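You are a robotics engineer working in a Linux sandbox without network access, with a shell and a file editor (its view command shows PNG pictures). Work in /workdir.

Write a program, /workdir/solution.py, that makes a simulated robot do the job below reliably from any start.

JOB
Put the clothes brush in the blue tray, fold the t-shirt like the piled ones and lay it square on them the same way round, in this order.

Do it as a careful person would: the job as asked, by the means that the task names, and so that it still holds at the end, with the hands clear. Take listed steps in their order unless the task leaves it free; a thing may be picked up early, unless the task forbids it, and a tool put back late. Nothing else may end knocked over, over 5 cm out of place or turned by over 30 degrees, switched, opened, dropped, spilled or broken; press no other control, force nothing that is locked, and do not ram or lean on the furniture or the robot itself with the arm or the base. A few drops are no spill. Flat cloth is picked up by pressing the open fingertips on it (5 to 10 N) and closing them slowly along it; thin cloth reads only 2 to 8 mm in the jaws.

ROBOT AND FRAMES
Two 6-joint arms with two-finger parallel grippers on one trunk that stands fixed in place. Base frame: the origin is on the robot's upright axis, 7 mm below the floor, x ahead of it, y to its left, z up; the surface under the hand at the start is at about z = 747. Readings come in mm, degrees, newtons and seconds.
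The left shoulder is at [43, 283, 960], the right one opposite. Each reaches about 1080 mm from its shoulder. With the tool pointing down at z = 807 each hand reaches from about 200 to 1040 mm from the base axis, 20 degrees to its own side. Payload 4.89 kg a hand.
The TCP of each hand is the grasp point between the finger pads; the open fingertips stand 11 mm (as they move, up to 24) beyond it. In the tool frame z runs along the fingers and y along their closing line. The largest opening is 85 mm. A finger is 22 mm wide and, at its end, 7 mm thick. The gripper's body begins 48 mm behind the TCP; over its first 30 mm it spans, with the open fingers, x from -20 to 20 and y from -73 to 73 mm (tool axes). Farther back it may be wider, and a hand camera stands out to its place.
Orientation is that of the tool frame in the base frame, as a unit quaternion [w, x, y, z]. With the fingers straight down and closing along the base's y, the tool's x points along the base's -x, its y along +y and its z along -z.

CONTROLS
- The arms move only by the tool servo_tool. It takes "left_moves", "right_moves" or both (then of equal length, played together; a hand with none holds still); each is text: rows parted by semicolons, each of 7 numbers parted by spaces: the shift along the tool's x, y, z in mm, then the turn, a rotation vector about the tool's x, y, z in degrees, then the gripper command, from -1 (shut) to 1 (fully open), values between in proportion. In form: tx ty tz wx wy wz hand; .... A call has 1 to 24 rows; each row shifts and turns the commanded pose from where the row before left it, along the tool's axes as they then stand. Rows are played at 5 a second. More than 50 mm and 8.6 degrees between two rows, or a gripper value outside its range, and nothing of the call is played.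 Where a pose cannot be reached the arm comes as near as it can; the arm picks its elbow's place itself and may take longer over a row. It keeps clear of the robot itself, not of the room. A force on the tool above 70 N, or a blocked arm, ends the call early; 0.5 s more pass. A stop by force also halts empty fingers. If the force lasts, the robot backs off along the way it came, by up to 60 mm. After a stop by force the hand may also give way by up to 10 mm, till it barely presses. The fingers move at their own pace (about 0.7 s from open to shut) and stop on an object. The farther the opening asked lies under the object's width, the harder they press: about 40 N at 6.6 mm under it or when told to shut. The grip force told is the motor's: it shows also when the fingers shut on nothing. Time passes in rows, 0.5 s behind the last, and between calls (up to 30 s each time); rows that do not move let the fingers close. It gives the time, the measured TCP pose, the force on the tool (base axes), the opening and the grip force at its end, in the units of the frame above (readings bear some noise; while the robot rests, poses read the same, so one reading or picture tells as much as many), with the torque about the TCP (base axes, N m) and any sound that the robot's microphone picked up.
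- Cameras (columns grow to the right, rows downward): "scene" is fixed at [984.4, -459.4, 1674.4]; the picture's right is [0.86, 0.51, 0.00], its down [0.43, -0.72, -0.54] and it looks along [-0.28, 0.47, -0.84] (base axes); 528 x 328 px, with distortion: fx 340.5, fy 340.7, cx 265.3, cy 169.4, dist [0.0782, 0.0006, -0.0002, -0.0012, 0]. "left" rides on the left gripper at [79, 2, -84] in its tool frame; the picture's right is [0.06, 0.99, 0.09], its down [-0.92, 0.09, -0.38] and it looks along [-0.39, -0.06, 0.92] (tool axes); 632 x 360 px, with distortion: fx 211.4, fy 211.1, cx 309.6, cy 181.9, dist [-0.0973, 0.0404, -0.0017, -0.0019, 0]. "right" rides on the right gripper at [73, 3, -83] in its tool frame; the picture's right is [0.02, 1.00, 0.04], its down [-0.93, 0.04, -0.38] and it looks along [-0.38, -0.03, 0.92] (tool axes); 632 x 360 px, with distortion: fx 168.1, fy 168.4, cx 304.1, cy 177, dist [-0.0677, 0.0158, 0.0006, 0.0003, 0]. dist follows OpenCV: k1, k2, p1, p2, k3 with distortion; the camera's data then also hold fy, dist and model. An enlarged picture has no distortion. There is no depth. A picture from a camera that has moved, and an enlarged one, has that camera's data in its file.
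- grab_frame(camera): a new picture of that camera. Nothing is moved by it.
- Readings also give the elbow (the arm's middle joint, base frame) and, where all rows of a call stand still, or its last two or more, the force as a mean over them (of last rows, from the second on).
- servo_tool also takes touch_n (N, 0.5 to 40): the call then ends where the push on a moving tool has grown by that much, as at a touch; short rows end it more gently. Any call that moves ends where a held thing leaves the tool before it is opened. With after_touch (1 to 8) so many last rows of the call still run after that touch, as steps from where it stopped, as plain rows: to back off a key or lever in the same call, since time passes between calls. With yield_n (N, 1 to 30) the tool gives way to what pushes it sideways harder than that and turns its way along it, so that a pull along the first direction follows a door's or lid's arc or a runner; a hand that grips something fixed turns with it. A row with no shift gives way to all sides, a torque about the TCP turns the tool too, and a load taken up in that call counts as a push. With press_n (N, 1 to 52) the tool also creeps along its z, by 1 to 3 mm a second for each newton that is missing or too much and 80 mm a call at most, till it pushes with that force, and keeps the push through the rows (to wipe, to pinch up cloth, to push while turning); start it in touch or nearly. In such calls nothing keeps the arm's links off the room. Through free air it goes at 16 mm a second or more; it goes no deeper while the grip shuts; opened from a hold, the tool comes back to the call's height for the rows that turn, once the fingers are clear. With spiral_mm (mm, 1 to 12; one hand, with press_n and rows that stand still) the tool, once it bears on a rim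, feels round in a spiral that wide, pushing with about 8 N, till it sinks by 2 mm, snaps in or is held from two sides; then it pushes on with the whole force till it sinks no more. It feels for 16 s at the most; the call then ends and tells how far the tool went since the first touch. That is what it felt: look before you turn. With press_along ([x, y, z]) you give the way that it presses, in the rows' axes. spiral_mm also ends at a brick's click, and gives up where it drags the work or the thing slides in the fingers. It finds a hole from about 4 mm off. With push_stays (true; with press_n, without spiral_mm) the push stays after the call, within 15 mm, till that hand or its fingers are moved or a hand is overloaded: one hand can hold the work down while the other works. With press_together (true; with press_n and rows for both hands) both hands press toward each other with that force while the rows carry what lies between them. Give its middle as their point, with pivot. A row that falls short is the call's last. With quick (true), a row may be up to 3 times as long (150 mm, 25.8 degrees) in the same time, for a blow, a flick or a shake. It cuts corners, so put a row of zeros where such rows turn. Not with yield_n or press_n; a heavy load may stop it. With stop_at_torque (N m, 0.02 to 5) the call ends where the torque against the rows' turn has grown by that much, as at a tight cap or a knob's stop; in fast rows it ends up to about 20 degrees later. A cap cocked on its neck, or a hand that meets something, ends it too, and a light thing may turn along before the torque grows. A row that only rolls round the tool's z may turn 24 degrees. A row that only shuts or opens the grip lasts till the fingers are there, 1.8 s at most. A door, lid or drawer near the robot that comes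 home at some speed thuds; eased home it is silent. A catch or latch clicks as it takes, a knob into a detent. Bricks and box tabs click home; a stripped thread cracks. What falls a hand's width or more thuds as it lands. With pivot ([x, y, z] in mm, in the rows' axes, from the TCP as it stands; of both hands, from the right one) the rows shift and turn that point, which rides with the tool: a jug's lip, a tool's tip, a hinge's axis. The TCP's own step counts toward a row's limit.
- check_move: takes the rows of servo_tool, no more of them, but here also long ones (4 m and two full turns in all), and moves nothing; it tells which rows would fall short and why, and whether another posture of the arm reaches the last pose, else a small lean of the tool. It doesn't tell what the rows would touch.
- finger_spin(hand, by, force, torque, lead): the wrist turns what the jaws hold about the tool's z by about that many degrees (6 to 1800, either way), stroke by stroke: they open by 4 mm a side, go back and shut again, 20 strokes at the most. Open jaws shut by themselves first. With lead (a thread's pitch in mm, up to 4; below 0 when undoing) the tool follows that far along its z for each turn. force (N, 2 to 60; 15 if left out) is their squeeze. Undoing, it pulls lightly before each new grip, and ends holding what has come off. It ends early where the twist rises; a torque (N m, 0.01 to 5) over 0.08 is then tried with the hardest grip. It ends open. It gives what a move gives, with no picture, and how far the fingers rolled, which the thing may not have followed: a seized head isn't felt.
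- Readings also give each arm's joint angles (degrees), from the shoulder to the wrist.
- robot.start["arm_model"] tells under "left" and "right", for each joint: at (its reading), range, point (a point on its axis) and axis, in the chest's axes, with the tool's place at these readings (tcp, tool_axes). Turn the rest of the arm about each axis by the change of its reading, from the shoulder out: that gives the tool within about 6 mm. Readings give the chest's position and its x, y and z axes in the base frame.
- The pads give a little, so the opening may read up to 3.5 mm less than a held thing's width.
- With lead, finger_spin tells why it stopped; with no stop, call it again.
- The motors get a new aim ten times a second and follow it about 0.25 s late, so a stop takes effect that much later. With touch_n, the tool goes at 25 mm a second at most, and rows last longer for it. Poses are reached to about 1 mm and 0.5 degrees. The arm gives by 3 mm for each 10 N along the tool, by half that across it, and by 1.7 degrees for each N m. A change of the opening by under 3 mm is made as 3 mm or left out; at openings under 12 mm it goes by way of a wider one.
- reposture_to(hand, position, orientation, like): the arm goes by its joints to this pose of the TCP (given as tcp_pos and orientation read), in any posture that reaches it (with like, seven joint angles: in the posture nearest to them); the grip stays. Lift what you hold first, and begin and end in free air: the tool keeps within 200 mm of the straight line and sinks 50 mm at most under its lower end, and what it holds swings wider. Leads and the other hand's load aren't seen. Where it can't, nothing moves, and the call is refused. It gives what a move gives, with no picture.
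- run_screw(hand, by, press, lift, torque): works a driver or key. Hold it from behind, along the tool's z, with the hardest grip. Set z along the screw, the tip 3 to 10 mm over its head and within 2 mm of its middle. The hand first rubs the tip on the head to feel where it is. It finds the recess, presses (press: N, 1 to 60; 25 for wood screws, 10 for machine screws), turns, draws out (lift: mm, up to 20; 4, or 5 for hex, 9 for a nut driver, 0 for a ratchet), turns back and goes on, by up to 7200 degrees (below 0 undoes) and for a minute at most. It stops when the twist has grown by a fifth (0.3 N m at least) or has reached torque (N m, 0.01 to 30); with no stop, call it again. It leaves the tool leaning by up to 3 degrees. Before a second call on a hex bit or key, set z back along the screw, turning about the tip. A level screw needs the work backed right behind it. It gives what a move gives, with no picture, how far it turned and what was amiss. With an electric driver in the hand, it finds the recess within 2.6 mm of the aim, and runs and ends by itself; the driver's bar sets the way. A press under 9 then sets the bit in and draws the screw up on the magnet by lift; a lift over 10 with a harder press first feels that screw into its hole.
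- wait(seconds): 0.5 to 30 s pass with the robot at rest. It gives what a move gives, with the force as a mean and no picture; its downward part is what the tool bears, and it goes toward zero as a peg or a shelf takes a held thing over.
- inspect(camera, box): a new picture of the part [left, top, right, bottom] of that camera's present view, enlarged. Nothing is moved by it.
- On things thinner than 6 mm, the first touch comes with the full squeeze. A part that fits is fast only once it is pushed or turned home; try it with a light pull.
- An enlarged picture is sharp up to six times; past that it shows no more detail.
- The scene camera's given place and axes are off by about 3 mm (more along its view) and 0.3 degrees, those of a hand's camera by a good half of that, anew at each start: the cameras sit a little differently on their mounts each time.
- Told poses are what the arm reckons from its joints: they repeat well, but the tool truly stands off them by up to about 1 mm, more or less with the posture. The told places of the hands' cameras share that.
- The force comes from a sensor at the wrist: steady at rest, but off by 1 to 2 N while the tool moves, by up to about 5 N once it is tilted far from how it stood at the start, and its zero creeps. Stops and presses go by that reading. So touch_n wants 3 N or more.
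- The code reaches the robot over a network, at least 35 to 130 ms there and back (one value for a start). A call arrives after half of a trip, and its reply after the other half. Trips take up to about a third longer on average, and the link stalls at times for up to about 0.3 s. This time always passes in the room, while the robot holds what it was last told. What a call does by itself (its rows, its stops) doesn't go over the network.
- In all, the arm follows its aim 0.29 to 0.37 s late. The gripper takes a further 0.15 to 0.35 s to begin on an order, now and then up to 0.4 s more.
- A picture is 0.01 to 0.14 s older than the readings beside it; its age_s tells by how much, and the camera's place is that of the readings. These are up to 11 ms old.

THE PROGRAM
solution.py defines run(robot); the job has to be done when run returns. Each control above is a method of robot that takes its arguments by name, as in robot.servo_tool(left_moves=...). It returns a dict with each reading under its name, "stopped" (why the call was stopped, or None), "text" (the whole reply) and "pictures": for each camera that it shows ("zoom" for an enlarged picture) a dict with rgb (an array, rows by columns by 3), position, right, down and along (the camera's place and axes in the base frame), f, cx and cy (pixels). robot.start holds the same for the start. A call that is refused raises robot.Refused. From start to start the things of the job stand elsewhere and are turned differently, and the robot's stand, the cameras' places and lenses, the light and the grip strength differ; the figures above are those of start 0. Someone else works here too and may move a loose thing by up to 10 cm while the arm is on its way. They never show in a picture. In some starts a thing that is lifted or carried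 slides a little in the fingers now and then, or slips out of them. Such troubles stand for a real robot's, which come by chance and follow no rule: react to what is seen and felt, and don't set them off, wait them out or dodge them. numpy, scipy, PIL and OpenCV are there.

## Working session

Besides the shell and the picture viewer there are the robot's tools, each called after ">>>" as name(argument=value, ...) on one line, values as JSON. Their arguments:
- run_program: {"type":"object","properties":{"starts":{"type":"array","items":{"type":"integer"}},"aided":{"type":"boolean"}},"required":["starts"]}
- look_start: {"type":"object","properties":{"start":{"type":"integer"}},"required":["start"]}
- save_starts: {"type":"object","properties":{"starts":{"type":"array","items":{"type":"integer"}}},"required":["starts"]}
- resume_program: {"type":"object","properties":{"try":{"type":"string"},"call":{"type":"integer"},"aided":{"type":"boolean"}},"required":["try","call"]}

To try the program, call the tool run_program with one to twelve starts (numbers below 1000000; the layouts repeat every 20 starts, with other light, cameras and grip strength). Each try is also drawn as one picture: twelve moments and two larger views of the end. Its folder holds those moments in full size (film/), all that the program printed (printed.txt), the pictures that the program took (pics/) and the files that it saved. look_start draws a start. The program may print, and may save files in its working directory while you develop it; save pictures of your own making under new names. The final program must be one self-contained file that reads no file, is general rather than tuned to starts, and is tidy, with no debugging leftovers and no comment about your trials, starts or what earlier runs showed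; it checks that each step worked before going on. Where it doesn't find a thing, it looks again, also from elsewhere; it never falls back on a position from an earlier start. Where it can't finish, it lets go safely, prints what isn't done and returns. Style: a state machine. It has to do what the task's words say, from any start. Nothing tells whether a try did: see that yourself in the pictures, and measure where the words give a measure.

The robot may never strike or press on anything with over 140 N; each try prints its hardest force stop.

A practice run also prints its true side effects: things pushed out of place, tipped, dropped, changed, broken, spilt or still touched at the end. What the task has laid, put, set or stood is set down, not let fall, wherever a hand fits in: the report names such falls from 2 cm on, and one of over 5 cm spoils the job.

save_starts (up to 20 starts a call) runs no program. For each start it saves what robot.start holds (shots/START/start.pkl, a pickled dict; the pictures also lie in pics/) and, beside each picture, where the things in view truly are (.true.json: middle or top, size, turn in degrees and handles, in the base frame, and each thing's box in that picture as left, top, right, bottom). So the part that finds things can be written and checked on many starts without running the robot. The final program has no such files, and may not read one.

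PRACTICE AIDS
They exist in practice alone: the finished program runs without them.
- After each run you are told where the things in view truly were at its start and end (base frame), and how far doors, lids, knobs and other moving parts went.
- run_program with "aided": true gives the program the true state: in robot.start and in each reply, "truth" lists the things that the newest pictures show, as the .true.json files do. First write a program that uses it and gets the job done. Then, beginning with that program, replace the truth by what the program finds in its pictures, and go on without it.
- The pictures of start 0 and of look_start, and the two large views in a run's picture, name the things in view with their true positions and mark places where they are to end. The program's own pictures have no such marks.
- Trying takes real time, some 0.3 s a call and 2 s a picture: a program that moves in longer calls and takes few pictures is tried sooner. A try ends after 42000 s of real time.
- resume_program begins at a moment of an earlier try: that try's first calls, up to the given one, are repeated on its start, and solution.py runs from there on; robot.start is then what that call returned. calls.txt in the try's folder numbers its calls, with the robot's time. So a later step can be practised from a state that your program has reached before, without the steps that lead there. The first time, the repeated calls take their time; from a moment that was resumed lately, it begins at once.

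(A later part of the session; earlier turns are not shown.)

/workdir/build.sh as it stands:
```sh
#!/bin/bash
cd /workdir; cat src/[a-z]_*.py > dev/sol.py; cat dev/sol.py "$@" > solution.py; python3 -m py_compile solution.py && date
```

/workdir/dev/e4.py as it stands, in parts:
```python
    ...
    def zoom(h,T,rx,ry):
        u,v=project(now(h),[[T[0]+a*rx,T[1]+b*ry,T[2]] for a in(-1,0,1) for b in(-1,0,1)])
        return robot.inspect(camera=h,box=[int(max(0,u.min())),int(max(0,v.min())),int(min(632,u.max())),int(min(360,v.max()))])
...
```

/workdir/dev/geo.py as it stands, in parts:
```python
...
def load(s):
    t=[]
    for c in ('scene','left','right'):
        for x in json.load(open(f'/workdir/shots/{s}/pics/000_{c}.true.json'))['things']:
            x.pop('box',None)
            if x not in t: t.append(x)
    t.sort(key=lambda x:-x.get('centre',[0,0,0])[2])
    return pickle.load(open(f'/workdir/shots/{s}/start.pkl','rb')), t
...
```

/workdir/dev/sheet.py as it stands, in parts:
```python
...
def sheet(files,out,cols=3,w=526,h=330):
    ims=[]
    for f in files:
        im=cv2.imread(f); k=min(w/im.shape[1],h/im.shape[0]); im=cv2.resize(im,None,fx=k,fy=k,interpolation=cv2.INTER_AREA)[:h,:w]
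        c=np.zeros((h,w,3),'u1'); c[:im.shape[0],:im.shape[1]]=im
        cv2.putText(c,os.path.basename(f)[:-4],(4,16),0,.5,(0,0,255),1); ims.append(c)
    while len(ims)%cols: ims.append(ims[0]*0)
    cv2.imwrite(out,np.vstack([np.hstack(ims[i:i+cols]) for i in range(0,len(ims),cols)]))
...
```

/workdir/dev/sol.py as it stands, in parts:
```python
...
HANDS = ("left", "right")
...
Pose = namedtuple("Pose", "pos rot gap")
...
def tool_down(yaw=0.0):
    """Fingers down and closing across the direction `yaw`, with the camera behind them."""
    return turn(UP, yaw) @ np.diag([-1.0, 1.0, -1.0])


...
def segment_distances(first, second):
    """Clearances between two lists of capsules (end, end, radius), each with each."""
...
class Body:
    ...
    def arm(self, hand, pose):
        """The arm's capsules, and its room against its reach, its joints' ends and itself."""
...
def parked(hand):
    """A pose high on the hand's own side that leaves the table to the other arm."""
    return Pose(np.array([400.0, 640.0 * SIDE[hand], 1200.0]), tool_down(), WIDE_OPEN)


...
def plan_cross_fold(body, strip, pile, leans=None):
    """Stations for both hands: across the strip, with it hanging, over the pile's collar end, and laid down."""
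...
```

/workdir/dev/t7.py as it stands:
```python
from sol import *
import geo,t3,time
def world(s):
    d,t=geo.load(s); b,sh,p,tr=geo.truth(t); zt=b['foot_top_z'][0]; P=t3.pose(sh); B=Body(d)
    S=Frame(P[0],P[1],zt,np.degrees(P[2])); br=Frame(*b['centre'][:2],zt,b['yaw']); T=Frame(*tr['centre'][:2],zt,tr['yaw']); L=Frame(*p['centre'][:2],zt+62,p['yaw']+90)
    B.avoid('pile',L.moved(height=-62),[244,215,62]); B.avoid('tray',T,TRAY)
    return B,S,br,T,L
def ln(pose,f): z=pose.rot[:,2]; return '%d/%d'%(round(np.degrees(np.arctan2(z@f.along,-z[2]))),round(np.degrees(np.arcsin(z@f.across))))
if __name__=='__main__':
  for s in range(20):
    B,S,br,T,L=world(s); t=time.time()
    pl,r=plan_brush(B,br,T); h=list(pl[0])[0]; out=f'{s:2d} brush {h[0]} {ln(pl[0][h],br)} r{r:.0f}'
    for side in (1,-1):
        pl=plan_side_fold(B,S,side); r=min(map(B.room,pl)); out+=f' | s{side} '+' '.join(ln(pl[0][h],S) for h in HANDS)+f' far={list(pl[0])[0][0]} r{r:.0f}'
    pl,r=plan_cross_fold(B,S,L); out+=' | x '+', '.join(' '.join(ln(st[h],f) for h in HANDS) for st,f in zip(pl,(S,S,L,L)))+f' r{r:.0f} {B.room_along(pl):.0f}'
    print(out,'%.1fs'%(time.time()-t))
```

>>> run_program(starts=[43,45,66,70,99,87], aided=true)

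```text
start 43: the program ran to its end; ended at 128 s after 70 calls; force stops 0; side effects: none; picture: runs/012_start43/film.png
truly, at the start (base frame, mm): clothes brush middle [592.0, -329.0, 759.0], turned 4.0 degrees; blue tray top [745.0, 353.0, 745.0], turned -80.0 degrees; yellow t-shirt middle [635.0, -106.0, 744.0], its own corners (two of the hem, then the upper outer ends) [[357.0, 38.0, 743.0], [401.0, -322.0, 744.0], [739.0, -219.0, 772.0], [732.0, 174.0, 743.0]], the middle of its top edge [858.0, -86.0, 743.0], 98% lying open; folded yellow t-shirt middle [501.0, 292.0, 793.0], turned -71.0 degrees; folded yellow t-shirt middle [507.0, 293.0, 772.0], turned -70.0 degrees; folded yellow t-shirt middle [511.0, 300.0, 751.0], turned -72.0 degrees; blue tray middle [745.0, 353.0, 753.0], turned -80.0 degrees
truly, at the end (base frame, mm): clothes brush middle [743.0, 350.0, 764.0], turned -80.0 degrees; blue tray top [745.0, 353.0, 745.0], turned -80.0 degrees; yellow t-shirt middle [637.0, -113.0, 743.0], its own corners (two of the hem, then the upper outer ends) [[358.0, 38.0, 743.0], [400.0, -323.0, 743.0], [790.0, -367.0, 746.0], [731.0, 174.0, 743.0]], the middle of its top edge [858.0, -88.0, 743.0], 100% lying open
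tray at hover (743 352 741 100.2) None
stroke [371.0, -277.0] 106
fold_side: an arm fell short of its pose
fold_side: an arm fell short of its pose
fold_side: an arm fell short of its pose
fold_side: an arm fell short of its pose
fold_side: an arm fell short of its pose
fold_side: an arm fell short of its pose
fold_side: an arm fell short of its pose
fold_side: an arm fell short of its pose
fold_side: an arm fell short of its pose
Stopped: too many steps went wrong. Not done: fold the t-shirt, lay it square on the pile.
real 138
The hands may not be clear: an arm fell short of its pose

start 45: the program ran to its end; ended at 170 s after 97 calls; force stops 0; side effects: none; picture: runs/012_start45/film.png
truly, at the start (base frame, mm): clothes brush middle [475.0, -207.0, 767.0], turned 19.0 degrees; blue tray top [632.0, 500.0, 754.0], turned -77.0 degrees; yellow t-shirt middle [518.0, 45.0, 752.0], its own corners (two of the hem, then the upper outer ends) [[245.0, 201.0, 751.0], [281.0, -162.0, 752.0], [679.0, -208.0, 751.0], [625.0, 324.0, 757.0]], the middle of its top edge [692.0, 52.0, 771.0], 99% lying open; blue tray middle [632.0, 500.0, 761.0], turned -77.0 degrees; folded yellow t-shirt middle [345.0, 429.0, 801.0], turned -89.0 degrees; folded yellow t-shirt middle [348.0, 420.0, 780.0], turned -88.0 degrees; folded yellow t-shirt middle [353.0, 425.0, 760.0], turned -90.0 degrees
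truly, at the end (base frame, mm): clothes brush middle [632.0, 505.0, 772.0], turned -77.0 degrees; blue tray top [632.0, 500.0, 754.0], turned -77.0 degrees; yellow t-shirt middle [345.0, 437.0, 824.0], its own corners (two of the hem, then the upper outer ends) [[440.0, 485.0, 816.0], [448.0, 399.0, 816.0], [407.0, 464.0, 817.0], [419.0, 412.0, 830.0]], the middle of its top edge [466.0, 453.0, 809.0], 28% lying open
tray at hover (632 501 749 102.8) None
stroke [491.0, 59.0] 61
NOT IN REACH
pile at hover (347 435 796 2.0) (345 434 796 1.7)
lay_strip: an arm fell short of its pose
recover: an arm fell short of its pose
examine_shirt: an arm fell short of its pose
examine_shirt: an arm fell short of its pose
Stopped: I can't find the t-shirt. Not done: fold the t-shirt, lay it square on the pile.
real 943

start 66: the program ran to its end; ended at 123 s after 67 calls; force stops 4, the hardest at 82 N; side effects: shirt is still touched; picture: runs/012_start66/film.png
truly, at the start (base frame, mm): clothes brush middle [530.0, -329.0, 753.0], turned -16.0 degrees; blue tray top [672.0, 417.0, 739.0], turned -81.0 degrees; yellow t-shirt middle [551.0, -49.0, 738.0], its own corners (two of the hem, then the upper outer ends) [[271.0, 100.0, 737.0], [345.0, -206.0, 737.0], [708.0, -307.0, 736.0], [645.0, 237.0, 737.0]], the middle of its top edge [772.0, -24.0, 737.0], 100% lying open; blue tray middle [672.0, 417.0, 747.0], turned -81.0 degrees; folded yellow t-shirt middle [430.0, 349.0, 787.0], turned -91.0 degrees; folded yellow t-shirt middle [433.0, 338.0, 766.0], turned -90.0 degrees; folded yellow t-shirt middle [438.0, 342.0, 745.0], turned -92.0 degrees
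truly, at the end (base frame, mm): clothes brush middle [673.0, 420.0, 758.0], turned -81.0 degrees; blue tray top [672.0, 417.0, 739.0], turned -81.0 degrees; yellow t-shirt middle [485.0, -108.0, 736.0], its own corners (two of the hem, then the upper outer ends) [[229.0, 20.0, 691.0], [294.0, -279.0, 737.0], [662.0, -351.0, 737.0], [555.0, 184.0, 738.0]], the middle of its top edge [704.0, -65.0, 737.0], 100% lying open
tray at hover (674 419 735 98.8) None
stroke [5.0, -177.0] 40
stroke [5.0, -177.0] 35
examine_shirt: an arm fell short of its pose
examine_shirt: an arm fell short of its pose
examine_shirt: stopped in row 3 (left hand): the force on the tool passed its limit at 82 N (the readings are from after the stop) (hand on the other arm); the commanded pose is now the measured one
examine_shirt: stopped in row 3 (left hand): the force on the tool passed its limit at 82 N (the readings are from after the stop) (hand on the other arm); the commanded pose is now the measured one
examine_shirt: stopped in row 3 (left hand): the force on the tool passed its limit at 74 N (the readings are from after the stop) (hand on the other arm); the commanded pose is now the measured one
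examine_shirt: stopped in row 3 (left hand): the force on the tool passed its limit at 72 N (the readings are from after the stop) (hand on the other arm); the commanded pose is now the measured one
stroke [2.0, 159.0] 42
stroke [2.0, 159.0] 42
stroke [7.0, -178.0] 31
examine_shirt: an arm fell short of its pose
examine_shirt: an arm fell short of its pose
examine_shirt: an arm fell short of its pose
Stopped: too many steps went wrong. Not done: fold the t-shirt, lay it square on the pile.
real 224
The hands may not be clear: an arm fell short of its pose

start 70: the program ran to its end; ended at 154 s after 75 calls; force stops 0; side effects: none; picture: runs/012_start70/film.png
truly, at the start (base frame, mm): clothes brush middle [428.0, -295.0, 756.0], turned -27.0 degrees; blue tray top [668.0, 399.0, 743.0], turned -90.0 degrees; yellow t-shirt middle [508.0, -15.0, 742.0], its own corners (two of the hem, then the upper outer ends) [[241.0, 154.0, 740.0], [258.0, -210.0, 741.0], [641.0, -236.0, 756.0], [625.0, 262.0, 741.0]], the middle of its top edge [729.0, -10.0, 740.0], 100% lying open; folded yellow t-shirt middle [360.0, 420.0, 791.0], turned -94.0 degrees; folded yellow t-shirt middle [362.0, 409.0, 770.0], turned -93.0 degrees; blue tray middle [668.0, 399.0, 751.0], turned -90.0 degrees; folded yellow t-shirt middle [368.0, 412.0, 749.0], turned -96.0 degrees
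truly, at the end (base frame, mm): clothes brush middle [669.0, 399.0, 761.0], turned 90.0 degrees; blue tray top [668.0, 399.0, 743.0], turned -90.0 degrees; yellow t-shirt middle [349.0, 424.0, 816.0], its own corners (two of the hem, then the upper outer ends) [[449.0, 497.0, 813.0], [439.0, 337.0, 812.0], [402.0, 382.0, 831.0], [394.0, 404.0, 806.0]], the middle of its top edge [473.0, 419.0, 803.0], 30% lying open; red tape gun middle [459.0, 720.0, 768.0], turned -42.0 degrees
tray at hover (669 398 739 89.4) None
stroke [372.0, -278.0] 75
pile at hover (364 424 783 -3.4) (363 424 791 -3.5)
laid (364 424 783 -3.4) (373 422 805 -4.5)
real 1095

start 99: the program ran to its end; ended at 186 s after 88 calls; force stops 0; side effects: none; picture: runs/012_start99/film.png
truly, at the start (base frame, mm): clothes brush middle [604.0, -369.0, 765.0], turned 17.0 degrees; blue tray top [843.0, 369.0, 752.0], turned -85.0 degrees; yellow t-shirt middle [710.0, -95.0, 751.0], its own corners (two of the hem, then the upper outer ends) [[445.0, 68.0, 749.0], [472.0, -296.0, 750.0], [835.0, -349.0, 765.0], [828.0, 184.0, 750.0]], the middle of its top edge [814.0, -76.0, 753.0], 91% lying open; folded yellow t-shirt middle [573.0, 328.0, 799.0], turned -63.0 degrees; folded yellow t-shirt middle [580.0, 322.0, 778.0], turned -62.0 degrees; folded yellow t-shirt middle [582.0, 332.0, 758.0], turned -65.0 degrees
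truly, at the end (base frame, mm): clothes brush middle [843.0, 363.0, 770.0], turned -85.0 degrees; blue tray top [843.0, 369.0, 752.0], turned -85.0 degrees; yellow t-shirt middle [580.0, 314.0, 825.0], its own corners (two of the hem, then the upper outer ends) [[640.0, 412.0, 811.0], [700.0, 293.0, 814.0], [671.0, 337.0, 819.0], [636.0, 331.0, 836.0]], the middle of its top edge [687.0, 370.0, 810.0], 29% lying open
tray at hover (842 370 747 95.5) (842 372 747 95.2)
stroke [491.0, -57.0] 88
pile at hover (573 334 795 27.4) (571 333 799 27.8)
laid (573 334 795 27.4) (584 332 824 24.5)
real 957

start 87: the program ran to its end; ended at 151 s after 73 calls; force stops 0; side effects: none; picture: runs/012_start87/film.png
truly, at the start (base frame, mm): clothes brush middle [387.0, -285.0, 755.0], turned 22.0 degrees; blue tray top [650.0, 372.0, 742.0], turned -98.0 degrees; yellow t-shirt middle [508.0, -37.0, 741.0], its own corners (two of the hem, then the upper outer ends) [[240.0, 135.0, 741.0], [437.0, -142.0, 759.0], [627.0, -313.0, 739.0], [628.0, 235.0, 740.0]], the middle of its top edge [724.0, -40.0, 739.0], 94% lying open; blue tray middle [650.0, 372.0, 750.0], turned -98.0 degrees; folded yellow t-shirt middle [409.0, 359.0, 789.0], turned -90.0 degrees; folded yellow t-shirt middle [415.0, 354.0, 769.0], turned -88.0 degrees; folded yellow t-shirt middle [417.0, 358.0, 748.0], turned -91.0 degrees
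truly, at the end (base frame, mm): clothes brush middle [648.0, 374.0, 760.0], turned 82.0 degrees; blue tray top [650.0, 372.0, 742.0], turned -98.0 degrees; yellow t-shirt middle [396.0, 355.0, 817.0], its own corners (two of the hem, then the upper outer ends) [[477.0, 384.0, 801.0], [479.0, 318.0, 802.0], [460.0, 404.0, 816.0], [452.0, 338.0, 838.0]], the middle of its top edge [531.0, 358.0, 802.0], 28% lying open; red tape gun middle [375.0, 677.0, 767.0], turned -11.0 degrees
tray at hover (647 372 738 82.0) (650 370 738 81.9)
stroke [3.0, -172.0] 112
pile at hover (408 365 783 0.6) (408 364 784 0.2)
laid (408 365 783 0.6) (418 356 817 0.3)
real 912
```

```bash
cd /workdir && python3 dev/ev.py 012
```

```text
43 cor (-218 -194 -60) (-296 -549 -60) (59 -717 -57) (179 -186 -60) hem (-218 -194 -60) (-296 -549 -60) slv (59 -717 -57) (179 -186 -60) neck (214 -476 -60) top -49Traceback (most recent call last):
  File "/workdir/dev/ev.py", line 20, in <module>
    s=int(d.split('start')[-1]); F=pile_of(d,s); T=truths(d)
                                                   ~~~~~~^^^
  File "/workdir/dev/ev.py", line 8, in truths
    if l.startswith('     T'): out.append(ast.literal_eval(re.sub(r'([a-z_]+):',r'"\1":',l[7:])))
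                                          ~~~~~~~~~~~~~~~~^^^^^^^^^^^^^^^^^^^^^^^^^^^^^^^^^^^^^^
    node_or_string = parse(node_or_string.lstrip(" \t"), mode='eval')
    return compile(source, filename, mode, flags,
                   _feature_version=feature_version, optimize=optimize)
  File "<unknown>", line 1
    {"corners": [[422,366,859],[520,335,861],[510,536,851],[423,527,854]],"top_z": 1084,"own_corners": [[454,478,842],[474,403,845],[459,459,889],[488,410,891]],"lies_open": 09,"neck": [495,439,840]}
                                                                                                                                                                              ^
SyntaxError: leading zeros in decimal integer literals are not permitted; use an 0o prefix for octal integers
```

View /workdir/dev/sheet.png

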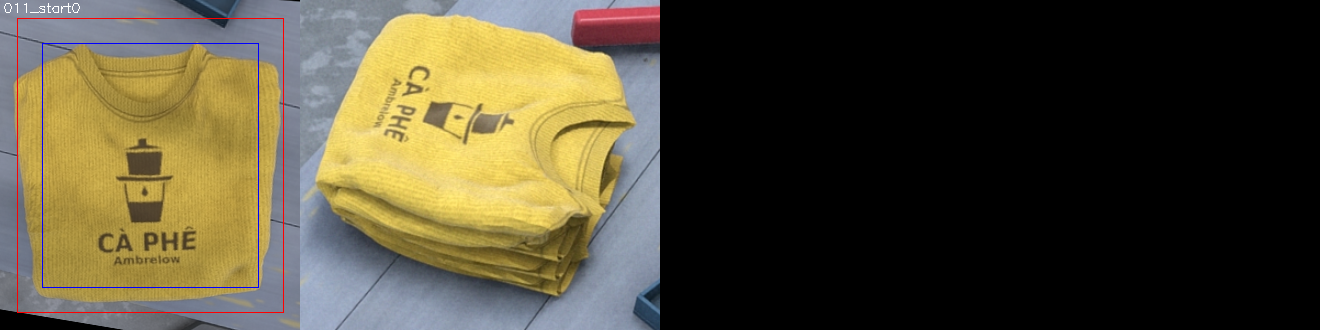

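```bash
cd /workdir && sed -i "s/r'\"\\\\1\":',l\[7:\])/r'\"\\\\1\":',re.sub(r'lies_open: [0-9.]+,','',l[7:]))/" dev/ev.py && python3 dev/ev.py 012_start45 012_start70 012_start87 012_start99; for s in 45 70 87 99; do grep -B12 '== lift_strip' runs/012_start$s/log.txt | grep '  T \|=> examine' | tail -2 | cut -c1-230; done
```

```text
45 cor (-115 90 12) (-96 -89 17) (115 -100 11) (103 121 4) hem (96 54 5) (102 -32 5) slv (63 34 6) (74 -18 19) neck (121 22 -2) top 35
70 cor (-118 -93 15) (103 -101 20) (105 103 35) (-120 94 19) hem (83 83 12) (85 -77 11) slv (45 -35 30) (35 -14 5) neck (113 7 2) top 42
87 cor (-119 89 8) (-118 -88 13) (104 -108 12) (90 108 0) hem (68 25 1) (70 -41 2) slv (51 45 16) (43 -21 38) neck (122 -1 2) top 50
99 cor (-113 90 8) (-110 -84 5) (88 -145 1) (91 114 14) hem (98 44 2) (97 -89 5) slv (91 -36 10) (57 -26 27) neck (121 -14 1) top 40
     T {corners: [[279,118,760],[294,-67,754],[761,-30,763],[746,152,765]],top_z: 770,own_corners: [[282,46,751],[291,10,751],[670,125,750],[667,-6,754]],lies_open: 0.5,neck: [760,72,751]}
   => examine_shirt shirt (278 25 749 4.4) pile (344 434 807 2.6) tray (632 501 749 102.9) brush (631 506 749 103.2) table 749.1
     T {corners: [[248,66,749],[261,-141,747],[727,-95,757],[721,73,745]],top_z: 770,own_corners: [[244,1,740],[254,-76,740],[627,-88,760],[616,-51,748]],lies_open: 0.5,neck: [728,-9,740]}
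   => examine_shirt shirt (249 -37 739 2.7) pile (366 424 796 -2.9) tray (669 398 739 89.5) brush (669 398 739 90.0) table 738.6
     T {corners: [[244,57,750],[248,-134,739],[722,-129,745],[715,42,752]],top_z: 771,own_corners: [[249,-1,739],[273,-46,740],[621,32,738],[624,-58,745]],lies_open: 0.5,neck: [731,-37,739]}
   => examine_shirt shirt (244 -38 738 -0.4) pile (408 366 793 1.3) tray (647 372 738 82.1) brush (645 375 738 81.9) table 737.5
     T {corners: [[455,-26,759],[476,-213,751],[930,-159,748],[917,9,755]],top_z: 782,own_corners: [[471,-98,749],[470,-154,749],[831,-21,748],[845,-142,753]],lies_open: 0.49,neck: [938,-77,749]}
   => examine_shirt shirt (461 -118 747 5.0) pile (572 334 805 27.0) tray (842 370 747 95.6) brush (844 364 747 95.2) table 747.0
```

View /workdir/dev/sheet.png

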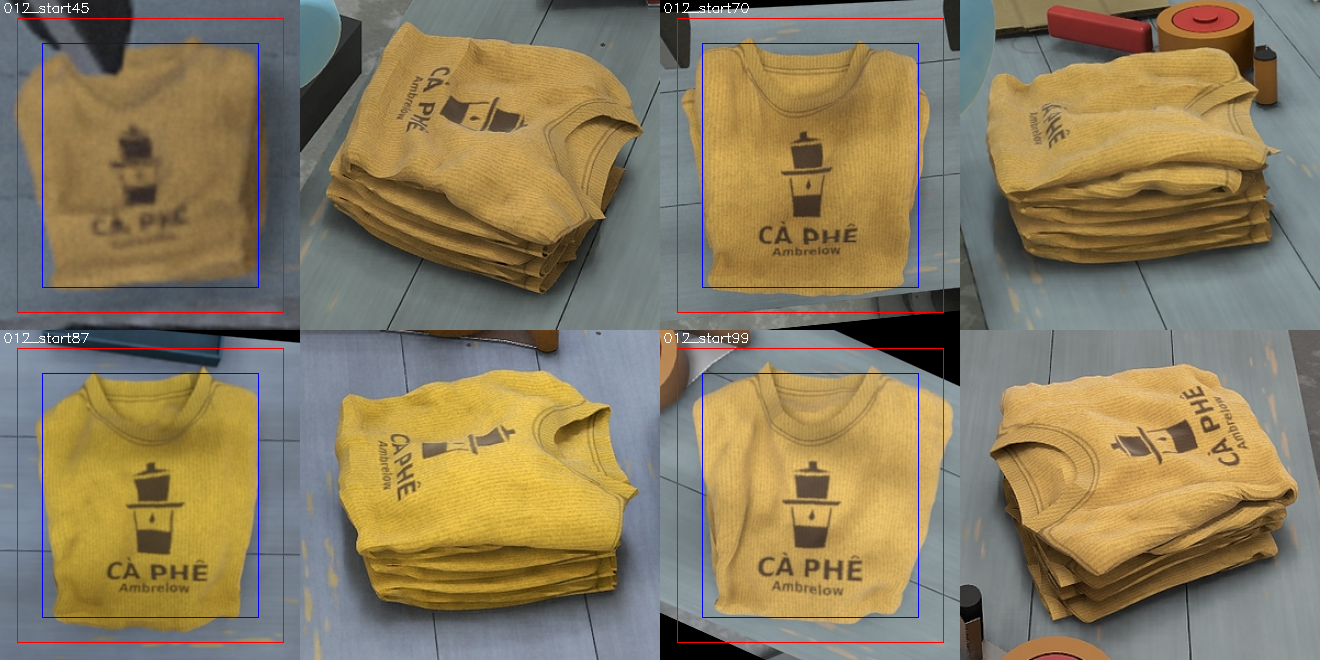

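```bash
cd /workdir; sed -n '/== stroke_flap/,$p' runs/012_start43/log.txt | grep -v '  [TP] \|inspe\|=> ' | cut -c1-200 | head -16; echo; sed -n '/== stroke_flap/,$p' runs/012_start66/log.txt | grep -v '  [P] \|inspe\|=> ' | uniq | cut -c1-190 | head -28; sed -n '30,40p' runs/012_start43/calls.txt | cut -c1-300; python3 -c "
import pickle; d=pickle.load(open('shots/3/start.pkl','rb')); m=d['arm_model']
for h in m: print(h,{k:v for k,v in m[h].items()})"
```

```text
== stroke_flap
#30 servo  real=51 t=58.9 | l [398.1,637.5,1241.7] F[0.6,-0.5,0.1] g85.2/0.1 | r [708.0,-162.4,811.2] F[-0.4,0.7,0.0] g0.0/23.9 
#31 servo  real=54 t=60.3 | l [398.1,637.4,1202.1] F[0.5,-0.2,0.8] g85.2/0.0 | r [707.9,-162.6,772.0] F[0.3,0.7,0.3] g0.0/24.3 
#32 servo  real=81 t=63.5 | l [398.2,637.3,1202.2] F[0.6,-0.3,0.9] g85.2/0.1 | r [779.2,-382.6,770.7] F[-0.3,0.9,-0.6] g0.0/24.2 
== examine_shirt
#33 servo  real=87 t=67.8 | l [581.6,50.6,1254.5] F[0.1,-0.1,0.2] g85.2/0.0 | r [585.8,-285.9,1262.1] F[-0.3,-0.2,-0.1] g85.2/0.1 
== fold_side
#36 servo  real=91 t=71.6 | l [415.0,-237.0,878.0] F[0.4,0.0,0.2] g30.0/0.0 | r [812.9,-194.1,903.6] F[0.0,-0.2,0.3] g30.0/0.0 
== recover
== examine_shirt
#37 servo  real=93 t=75.0 | l [580.9,52.6,1254.7] F[0.1,-0.4,0.0] g85.2/0.0 | r [587.6,-284.5,1262.8] F[0.4,0.6,-0.6] g85.2/0.0 
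== fold_side
#40 servo  real=97 t=78.6 | l [412.6,-235.7,878.9] F[-0.1,-0.3,0.1] g30.4/0.2 | r [811.0,-194.3,908.3] F[-0.2,0.6,0.1] g30.4/0.0 
== recover
== examine_shirt
#41 servo  real=99 t=82.0 | l [579.8,52.9,1254.9] F[-0.4,-0.6,-0.1] g84.8/0.2 | r [585.5,-287.0,1261.0] F[0.3,0.5,0.3] g85.2/0.0 

== stroke_flap
#30 servo  real=53 t=60.2 | l [371.7,-173.2,810.2] F[0.5,1.5,-0.6] g0.0/17.8 | r [400.2,-639.3,1241.0] F[0.7,0.6,0.4] g85.2/0.0 
#31 servo  real=55 t=61.6 | l [371.6,-173.0,769.9] F[0.5,2.0,-1.1] g0.0/18.9 | r [400.3,-639.1,1201.6] F[0.2,-0.2,0.9] g85.2/0.0 
#32 servo  real=71 t=63.6 | l [308.8,-251.8,769.9] F[1.1,2.3,-0.7] g0.0/18.8 | r [400.4,-639.2,1201.5] F[0.1,-0.4,0.9] g85.2/0.1 
== examine_shirt
#33 servo  real=88 t=67.8 | l [558.4,123.9,1242.0] F[0.0,-1.0,-0.6] g85.2/0.0 | r [565.2,-222.7,1247.3] F[0.7,0.0,0.0] g85.2/0.1 
     T {corners: [[227,30,701],[277,-287,746],[663,-348,737],[566,189,738]],top_z: 753,own_corners: [[227,30,701],[296,-269,737],[663,-348,737],[566,189,738]],lies_open: 1,neck: [711,-63,737
== stroke_flap
#36 servo  real=93 t=72.0 | l [305.5,-233.9,808.9] F[1.3,3.0,-0.6] g0.0/26.0 | r [400.4,-639.7,1241.4] F[0.6,0.7,0.1] g85.2/0.0 
#37 servo  real=95 t=73.4 | l [305.4,-233.7,769.2] F[0.9,2.9,-0.6] g0.0/25.8 | r [400.4,-639.5,1201.6] F[0.6,0.3,0.3] g85.2/0.0 
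#38 servo  real=112 t=75.2 | l [266.6,-314.4,769.6] F[1.0,2.9,-1.2] g0.0/26.0 | r [400.3,-639.6,1201.7] F[0.4,0.1,0.0] g85.2/0.2 
== examine_shirt
#39 servo  real=120 t=76.4 | l [266.4,-314.2,806.7] F[0.9,3.2,-1.8] g0.0/25.3 | r [400.5,-639.6,1201.6] F[0.8,-0.1,-0.1] g85.2/0.1 
== recover
== examine_shirt
#40 servo  real=122 t=78.1 | l [269.7,-314.5,794.4] F[11.1,-3.3,-25.8] g82.1/0.0 | r [400.6,-639.3,1201.6] F[0.7,-0.3,-0.1] g85.2/0.0 
== recover
== examine_shirt
#41 servo  real=123 t=79.2 | l [273.7,-307.4,795.8] F[8.6,2.0,-10.3] g84.0/0.1 | r [400.7,-638.5,1201.7] F[0.5,0.1,0.3] g85.2/0.1 stopped in row 3 (left hand): the force on the tool passed i
== recover
== examine_shirt
#42 servo  real=124 t=80.4 | l [278.6,-299.7,801.1] F[8.8,1.9,-8.9] g84.0/0.1 | r [400.8,-638.2,1201.6] F[0.9,0.7,-0.3] g85.2/0.1 stopped in row 3 (left hand): the force on the tool passed i
== recover
== examine_shirt
#43 servo  real=125 t=81.5 | l [282.8,-293.1,807.6] F[6.4,3.0,-4.1] g79.2/0.1 | r [400.9,-638.1,1201.2] F[1.4,-0.5,-0.9] g85.2/0.1 stopped in row 3 (left hand): the force on the tool passed 
== recover
== examine_shirt
#44 servo  real=127 t=82.8 | l [289.3,-285.9,815.4] F[8.2,0.9,-5.8] g84.5/0.0 | r [400.8,-637.5,1201.5] F[1.0,0.9,0.7] g85.2/0.0 stopped in row 3 (left hand): the force on the tool passed it
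30 58.9 s servo_tool
31 60.3 s servo_tool
32 63.5 s servo_tool
33 67.8 s servo_tool
34 68.0 s inspect
35 68.1 s inspect
36 71.6 s servo_tool
37 75.0 s servo_tool
38 75.1 s inspect
39 75.3 s inspect
40 78.6 s servo_tool
left {'at': [14.98, 8.52, 0.0, 101.07, 109.62, 90.05, 14.99], 'range': [[-170.0, 170.0], [-95.0, 112.0], [0.0, 0.0], [2.0, 164.0], [-66.0, 273.0], [-170.0, 170.0], [-175.0, 175.0]], 'point': [[60.0, 420.0, 0.0], [24.3, 286.7, 0.0], [24.3, 286.7, 0.0], [119.0, 397.0, 420.3], [475.8, 301.5, 288.9], [442.9, 178.8, 288.9], [539.6, 153.0, 188.9]], 'axis': [[0.0, 0.0, -1.0], [0.2585, 0.966, 0.0], [0.0, 0.0, 0.0], [0.2585, 0.966, 0.0], [-0.2585, -0.966, 0.0], [0.966, -0.2585, 0.0004], [-0.0006, -0.0007, 1.0]], 'slides': [False, False, False, False, False, False, False], 'tcp': [539.7, 153.1, 46.8], 'tool_axes': [[-1.0, -0.0002, -0.0006], [-0.0002, 1.0, 0.0007], [0.0006, 0.0007, -1.0]]}
right {'at': [-5.38, 6.73, 0.0, 99.02, 105.77, 89.99, -5.38], 'range': [[-170.0, 170.0], [-95.0, 112.0], [0.0, 0.0], [2.0, 164.0], [-66.0, 273.0], [-170.0, 170.0], [-175.0, 175.0]], 'point': [[60.0, -420.0, 0.0], [73.0, -282.6, 0.0], [73.0, -282.6, 0.0], [110.3, -417.7, 422.1], [485.9, -453.1, 315.6], [497.8, -326.7, 315.6], [597.4, -336.0, 215.7]], 'axis': [[0.0, 0.0, 1.0], [0.0938, 0.9956, 0.0], [0.0, 0.0, 0.0], [0.0938, 0.9956, 0.0], [-0.0938, -0.9956, 0.0], [-0.9956, 0.0938, -0.0003], [0.0003, 0.0001, -1.0]], 'slides': [False, False, False, False, False, False, False], 'tcp': [597.5, -336.0, 73.6], 'tool_axes': [[-1.0, 0.0001, -0.0003], [0.0001, 1.0, 0.0001], [0.0003, 0.0001, -1.0]]}
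```

View /workdir/runs/012_start43/film.png

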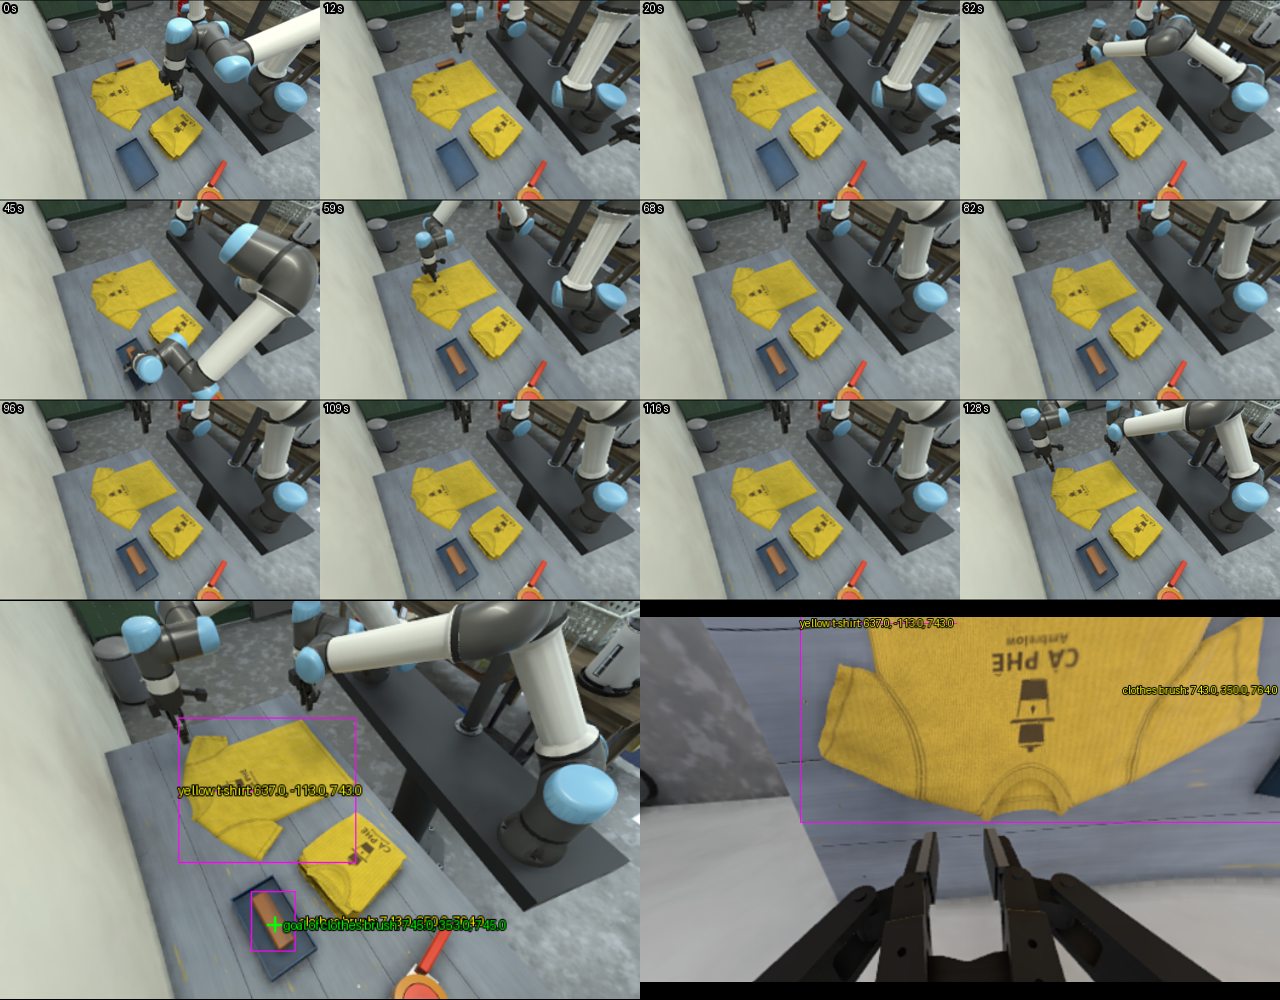

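```bash
cd /workdir && cat > solution.py <<'E'
def run(robot):
    print('\n'.join(l for l in robot.start['text'].splitlines() if not any(k in l for k in ('moment','gripper_force','chest','finger_gap','contact')))[:900])
E
```

```text
(no output)
```

>>> resume_program(try="012_start43", call=36)

```text
start 43: the program ran to its end; ended at 72 s after 0 calls; force stops 0; side effects: none; picture: runs/013_start43/film.png
truly, at the start (base frame, mm): clothes brush middle [592.0, -329.0, 759.0], turned 4.0 degrees; blue tray top [745.0, 353.0, 745.0], turned -80.0 degrees; yellow t-shirt middle [635.0, -106.0, 744.0], its own corners (two of the hem, then the upper outer ends) [[357.0, 38.0, 743.0], [401.0, -322.0, 744.0], [739.0, -219.0, 772.0], [732.0, 174.0, 743.0]], the middle of its top edge [858.0, -86.0, 743.0], 98% lying open; folded yellow t-shirt middle [501.0, 292.0, 793.0], turned -71.0 degrees; folded yellow t-shirt middle [507.0, 293.0, 772.0], turned -70.0 degrees; folded yellow t-shirt middle [511.0, 300.0, 751.0], turned -72.0 degrees; blue tray middle [745.0, 353.0, 753.0], turned -80.0 degrees
truly, at the end (base frame, mm): clothes brush middle [743.0, 350.0, 764.0], turned -80.0 degrees; blue tray top [745.0, 353.0, 745.0], turned -80.0 degrees; yellow t-shirt middle [637.0, -113.0, 743.0], its own corners (two of the hem, then the upper outer ends) [[358.0, 38.0, 743.0], [400.0, -323.0, 743.0], [790.0, -367.0, 746.0], [731.0, 174.0, 743.0]], the middle of its top edge [858.0, -88.0, 743.0], 100% lying open
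time: 71.6
left_tcp_pos: [415.0, -237.0, 878.0]
left_orientation: [0.0, -0.06, 0.998, 0.002]
left_joint angles: [51.3, 40.8, 0.0, 73.5, 114.2, 90.1, 58.2]
left_elbow: [228.1, 199.0, 1282.1]
right_tcp_pos: [813.3, -194.0, 903.4]
right_orientation: [0.002, -0.053, 0.999, 0.003]
right_joint angles: [6.8, 44.8, 0.0, 62.6, 107.5, 89.7, 0.7]
right_elbow: [356.0, -378.1, 1262.0]
right hand out of reach, approached as far as the arm can: row 12 (row 12: the arm would meet the other arm; short by 30.0 mm and 0.0 degrees)
left joints allow a turn about the tool's z of: [230.0, -110.0]
right joints allow a turn about the tool's z of: [170.0, -170.0]
```

```bash
cd /workdir && ./build.sh; ls dev/data; cat dev/t5.py | head -40; sed -n '/== lay_strip/,$p' runs/012_start45/log.txt | grep -v '  [TP] \|inspe\|=> ' | cut -c1-200 | head -8; grep check runs/012_start45/log.txt
```

```text
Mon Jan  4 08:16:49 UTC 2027
v0.pkl
v1.pkl
v10.pkl
v11.pkl
v13.pkl
v14.pkl
v15.pkl
v16.pkl
v18.pkl
v19.pkl
v2.pkl
v3.pkl
v4.pkl
v5.pkl
v6.pkl
v7.pkl
v8.pkl
v9.pkl
from sol import *
from geo import load
import pickle,re,collections
d,_=load(14); B=Body(d)
out=pickle.load(open('../runs/008_start14/checks.pkl','rb'))
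tab=collections.defaultdict(list); pairs=collections.defaultdict(list)
for c,g,k,r,t in out:
    c={h:Pose(*v) for h,v in c.items()}; g={h:Pose(*v) for h,v in g.items()}
    r=B.room_along([c,g])
    m=re.search(r'\(row 1: (.*?); short by ([\d.]+) mm and ([\d.]+)',t); why=m.group(1)[:40] if m else t[:30]
    tab[why].append(r)
    best=(1e9,)
    for part in np.linspace(0,1,12):
        p={h:between(c[h],g[h],part) for h in g}; a=[B.arm(h,p[h]) for h in HANDS]
        D=segment_distances(a[0][0],a[1][0]); best=min(best,(D.min(),'x',tuple(sorted(map(int,np.unravel_index(D.argmin(),D.shape))))))
        for cap,rr in a:
            D=segment_distances(cap[:3]+B.mast,cap[6:]); i,j=np.unravel_index(D.argmin(),D.shape); best=min(best,(D.min(),'own',(int(i),int(j)+6)),(rr+.01,'lim',()))
    pairs[best[1:]].append((best[0],why))
for k,v in tab.items(): print(k,len(v),np.percentile(v,[0,10,50,90,100]).round())
for k,v in pairs.items():
    ok=[r for r,w in v if 'every' in w]; bad=[(round(r),w[-14:]) for r,w in v if 'every' not in w]
    print(k,len(v),'ok min',np.round(sorted(ok)[:3]),'bad max',sorted(bad)[-3:])
== lay_strip
#67 grab_ {'camera': 'left'} real=728 
#68 grab_ {'camera': 'right'} real=730 
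#69 servo  real=792 t=138.9 | l [260.1,504.5,860.1] F[0.4,2.2,-0.8] g6.8/20.6 | r [262.9,355.1,855.8] F[-0.2,-0.4,-0.1] g4.3/34.1 
== recover
#70 servo {'touch_n': 5} real=828 t=140.3 | l [260.1,503.9,849.0] F[0.4,1.6,1.3] g6.8/21.0 | r [263.5,355.2,847.7] F[-1.3,-1.0,1.8] g4.3/33.7 stopped in row 5 (right hand): the force on the tool chang
#71 servo  real=857 t=141.9 | l [259.6,504.6,849.3] F[-0.8,1.2,0.8] g30.8/0.1 | r [263.4,355.1,847.4] F[-1.8,-0.6,1.7] g28.8/0.1 
#72 servo  real=872 t=142.8 | l [259.2,504.7,872.3] F[-0.3,2.1,-0.9] g30.8/0.1 | r [263.4,355.1,848.9] F[-2.1,-1.3,0.4] g28.3/0.1 
#64 check  real=609 left hand would fall short: row 3 (row 3: the arm would meet the other arm; short by 12.0 mm and 1.0 degrees; another posture of the arm reaches the last pose)
```

```bash
cd /workdir/dev && python3 t5.py | cut -c1-200; cat > t8.py <<'E'
from t7 import *
def why(B,p):
    a=[B.arm(h,p[h]) for h in HANDS]; D=segment_distances(a[0][0],a[1][0])
    return 'x %.0f %s own %.0f %.0f'%(D.min(),tuple(map(int,np.unravel_index(D.argmin(),D.shape))),a[0][1],a[1][1])
if __name__=='__main__':
    B,S,br,T,L=world(3)
    for zl,zr in ((878,903),(878,878),(810,810),(770,770)):
        print(why(B,{'left':Pose(np.array([415,-237.,zl]),tool_down(7),30),'right':Pose(np.array([813+(zr<900)*18,-194.+(zr<900)*8,zr]),tool_down(7),30)}))
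    B,S,br,T,L=world(6)
    for y in (-40,140):
      print(why(B,{'left':Pose(np.array([266,-314.,807]),tool_down(y),0),'right':parked('right')}))
    B,S,br,T,L=world(5)
    pl,r=plan_cross_fold(B,S,L); print([why(B,p) for p in pl],[ln(pl[3][h],L) for h in HANDS])
    import pickle
    out=pickle.load(open('../runs/008_start14/checks.pkl','rb')); print(len(out)); print([t for *_,t in out if 'fall' in t][:3])
E
python3 t8.py
```

```text
the arm would meet the other arm 31 [-25. -23.   2.  33.  46.]
every row is in reach 400 [-14.  16.  51.  71.  75.]
joint 6 at its end (1 is at the shoulder 19 [-24. -24. -15.  -0.   7.]
the arm would meet the robot's body 38 [-25. -21.  -9.  16.  24.]
joint 3 at its end (1 is at the shoulder 12 [-22. -20. -11.  -5.  -5.]
('x', (3, 7)) 38 ok min [21. 29. 33.] bad max [(7, ' the other arm'), (28, ' the other arm'), (46, ' the other arm')]
('lim', ()) 238 ok min [-14. -12. -10.] bad max [(18, "e robot's body"), (20, "e robot's body"), (24, "e robot's body")]
('x', (2, 7)) 123 ok min [-4. -3.  4.] bad max [(33, ' the other arm'), (41, ' the other arm'), (42, ' the other arm')]
('own', (1, 8)) 5 ok min [] bad max [(-3, "e robot's body"), (1, "e robot's body"), (5, "e robot's body")]
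('x', (1, 8)) 11 ok min [13. 18. 20.] bad max [(-17, ' the other arm'), (-9, ' the other arm'), (9, "e robot's body")]
('x', (1, 7)) 10 ok min [29. 37. 50.] bad max [(-2, ' the other arm'), (3, ' the other arm'), (4, ' the other arm')]
('x', (6, 7)) 21 ok min [49. 50. 52.] bad max []
('x', (1, 6)) 2 ok min [39. 68.] bad max []
('x', (8, 8)) 9 ok min [52. 53. 54.] bad max []
('x', (2, 6)) 4 ok min [-6. 38.] bad max [(-17, 't the shoulder'), (24, ' the other arm')]
('own', (2, 6)) 7 ok min [24. 48. 53.] bad max []
('x', (3, 6)) 6 ok min [ 5. 43. 45.] bad max []
('x', (2, 8)) 15 ok min [ 1. 12. 28.] bad max []
('x', (1, 9)) 2 ok min [] bad max [(3, ' the other arm'), (28, ' the other arm')]
('own', (1, 9)) 5 ok min [33. 47. 60.] bad max [(4, "e robot's body"), (15, "e robot's body")]
('own', (3, 6)) 1 ok min [] bad max [(5, "e robot's body")]
('x', (4, 7)) 2 ok min [64. 70.] bad max []
('x', (3, 3)) 1 ok min [] bad max [(-15, "e robot's body")]
x 38 (7, 3) own 156 117
x 9 (7, 3) own 156 104
x 41 (7, 2) own 156 116
x 57 (7, 2) own 156 121
x -17 (7, 1) own 160 121
x -17 (7, 1) own 43 121
['x 61 (8, 8) own 132 163', 'x 62 (8, 8) own 132 163', 'x 68 (8, 8) own 142 78', 'x 19 (1, 9) own 118 122'] ['-30/-5', '-30/20']
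500
['right hand would fall short: row 1 (row 1: the arm would meet the other arm; short by 5.0 mm and 0.0 degrees; another posture of the arm reaches the last pose)', 'left hand would fall short: row 1 (row 1: joint 6 at its end (1 is at the shoulder); short by 5.0 mm and 1.0 degrees; another posture of the arm reaches the last pose)', 'left hand would fall short: row 1 (row 1: joint 6 at its end (1 is at the shoulder); short by 9.0 mm and 4.0 degrees; another posture of the arm reaches the last pose)']
```

```bash
cd /workdir && ls runs/003_start14/pics/*.png runs/012_start99/pics/*.png | xargs -n1 basename | tr '\n' ' '; python3 - <<'E'
import sys,glob; sys.path.insert(0,'dev'); import sheet
a=sorted(glob.glob('runs/003_start14/pics/*zoom.png')); b=sorted(glob.glob('runs/012_start99/pics/*.png'))
sheet.sheet(a[-4:-1]+[b[-7],b[-4],b[-3]],'dev/sheet.png',w=560,h=400)
E
```

```text
023_right.png 024_scene.png 031_zoom.png 032_right.png 036_zoom.png 037_left.png 038_right.png 041_zoom.png 042_left.png 043_right.png 047_left.png 048_right.png 050_zoom.png 051_left.png 052_right.png 055_zoom.png 057_zoom.png 061_zoom.png 062_left.png 063_right.png 000_left.png 000_right.png 000_scene.png 002_zoom.png 003_right.png 010_zoom.png 013_zoom.png 015_right.png 017_right.png 030_zoom.png 032_zoom.png 035_left.png 037_left.png 044_left.png 051_zoom.png 053_zoom.png 055_zoom.png 056_zoom.png 064_zoom.png 065_zoom.png 078_zoom.png 079_zoom.png 090_zoom.png 091_zoom.png 094_zoom.png 102_left.png 103_right.png 111_zoom.png 113_zoom.png 
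```

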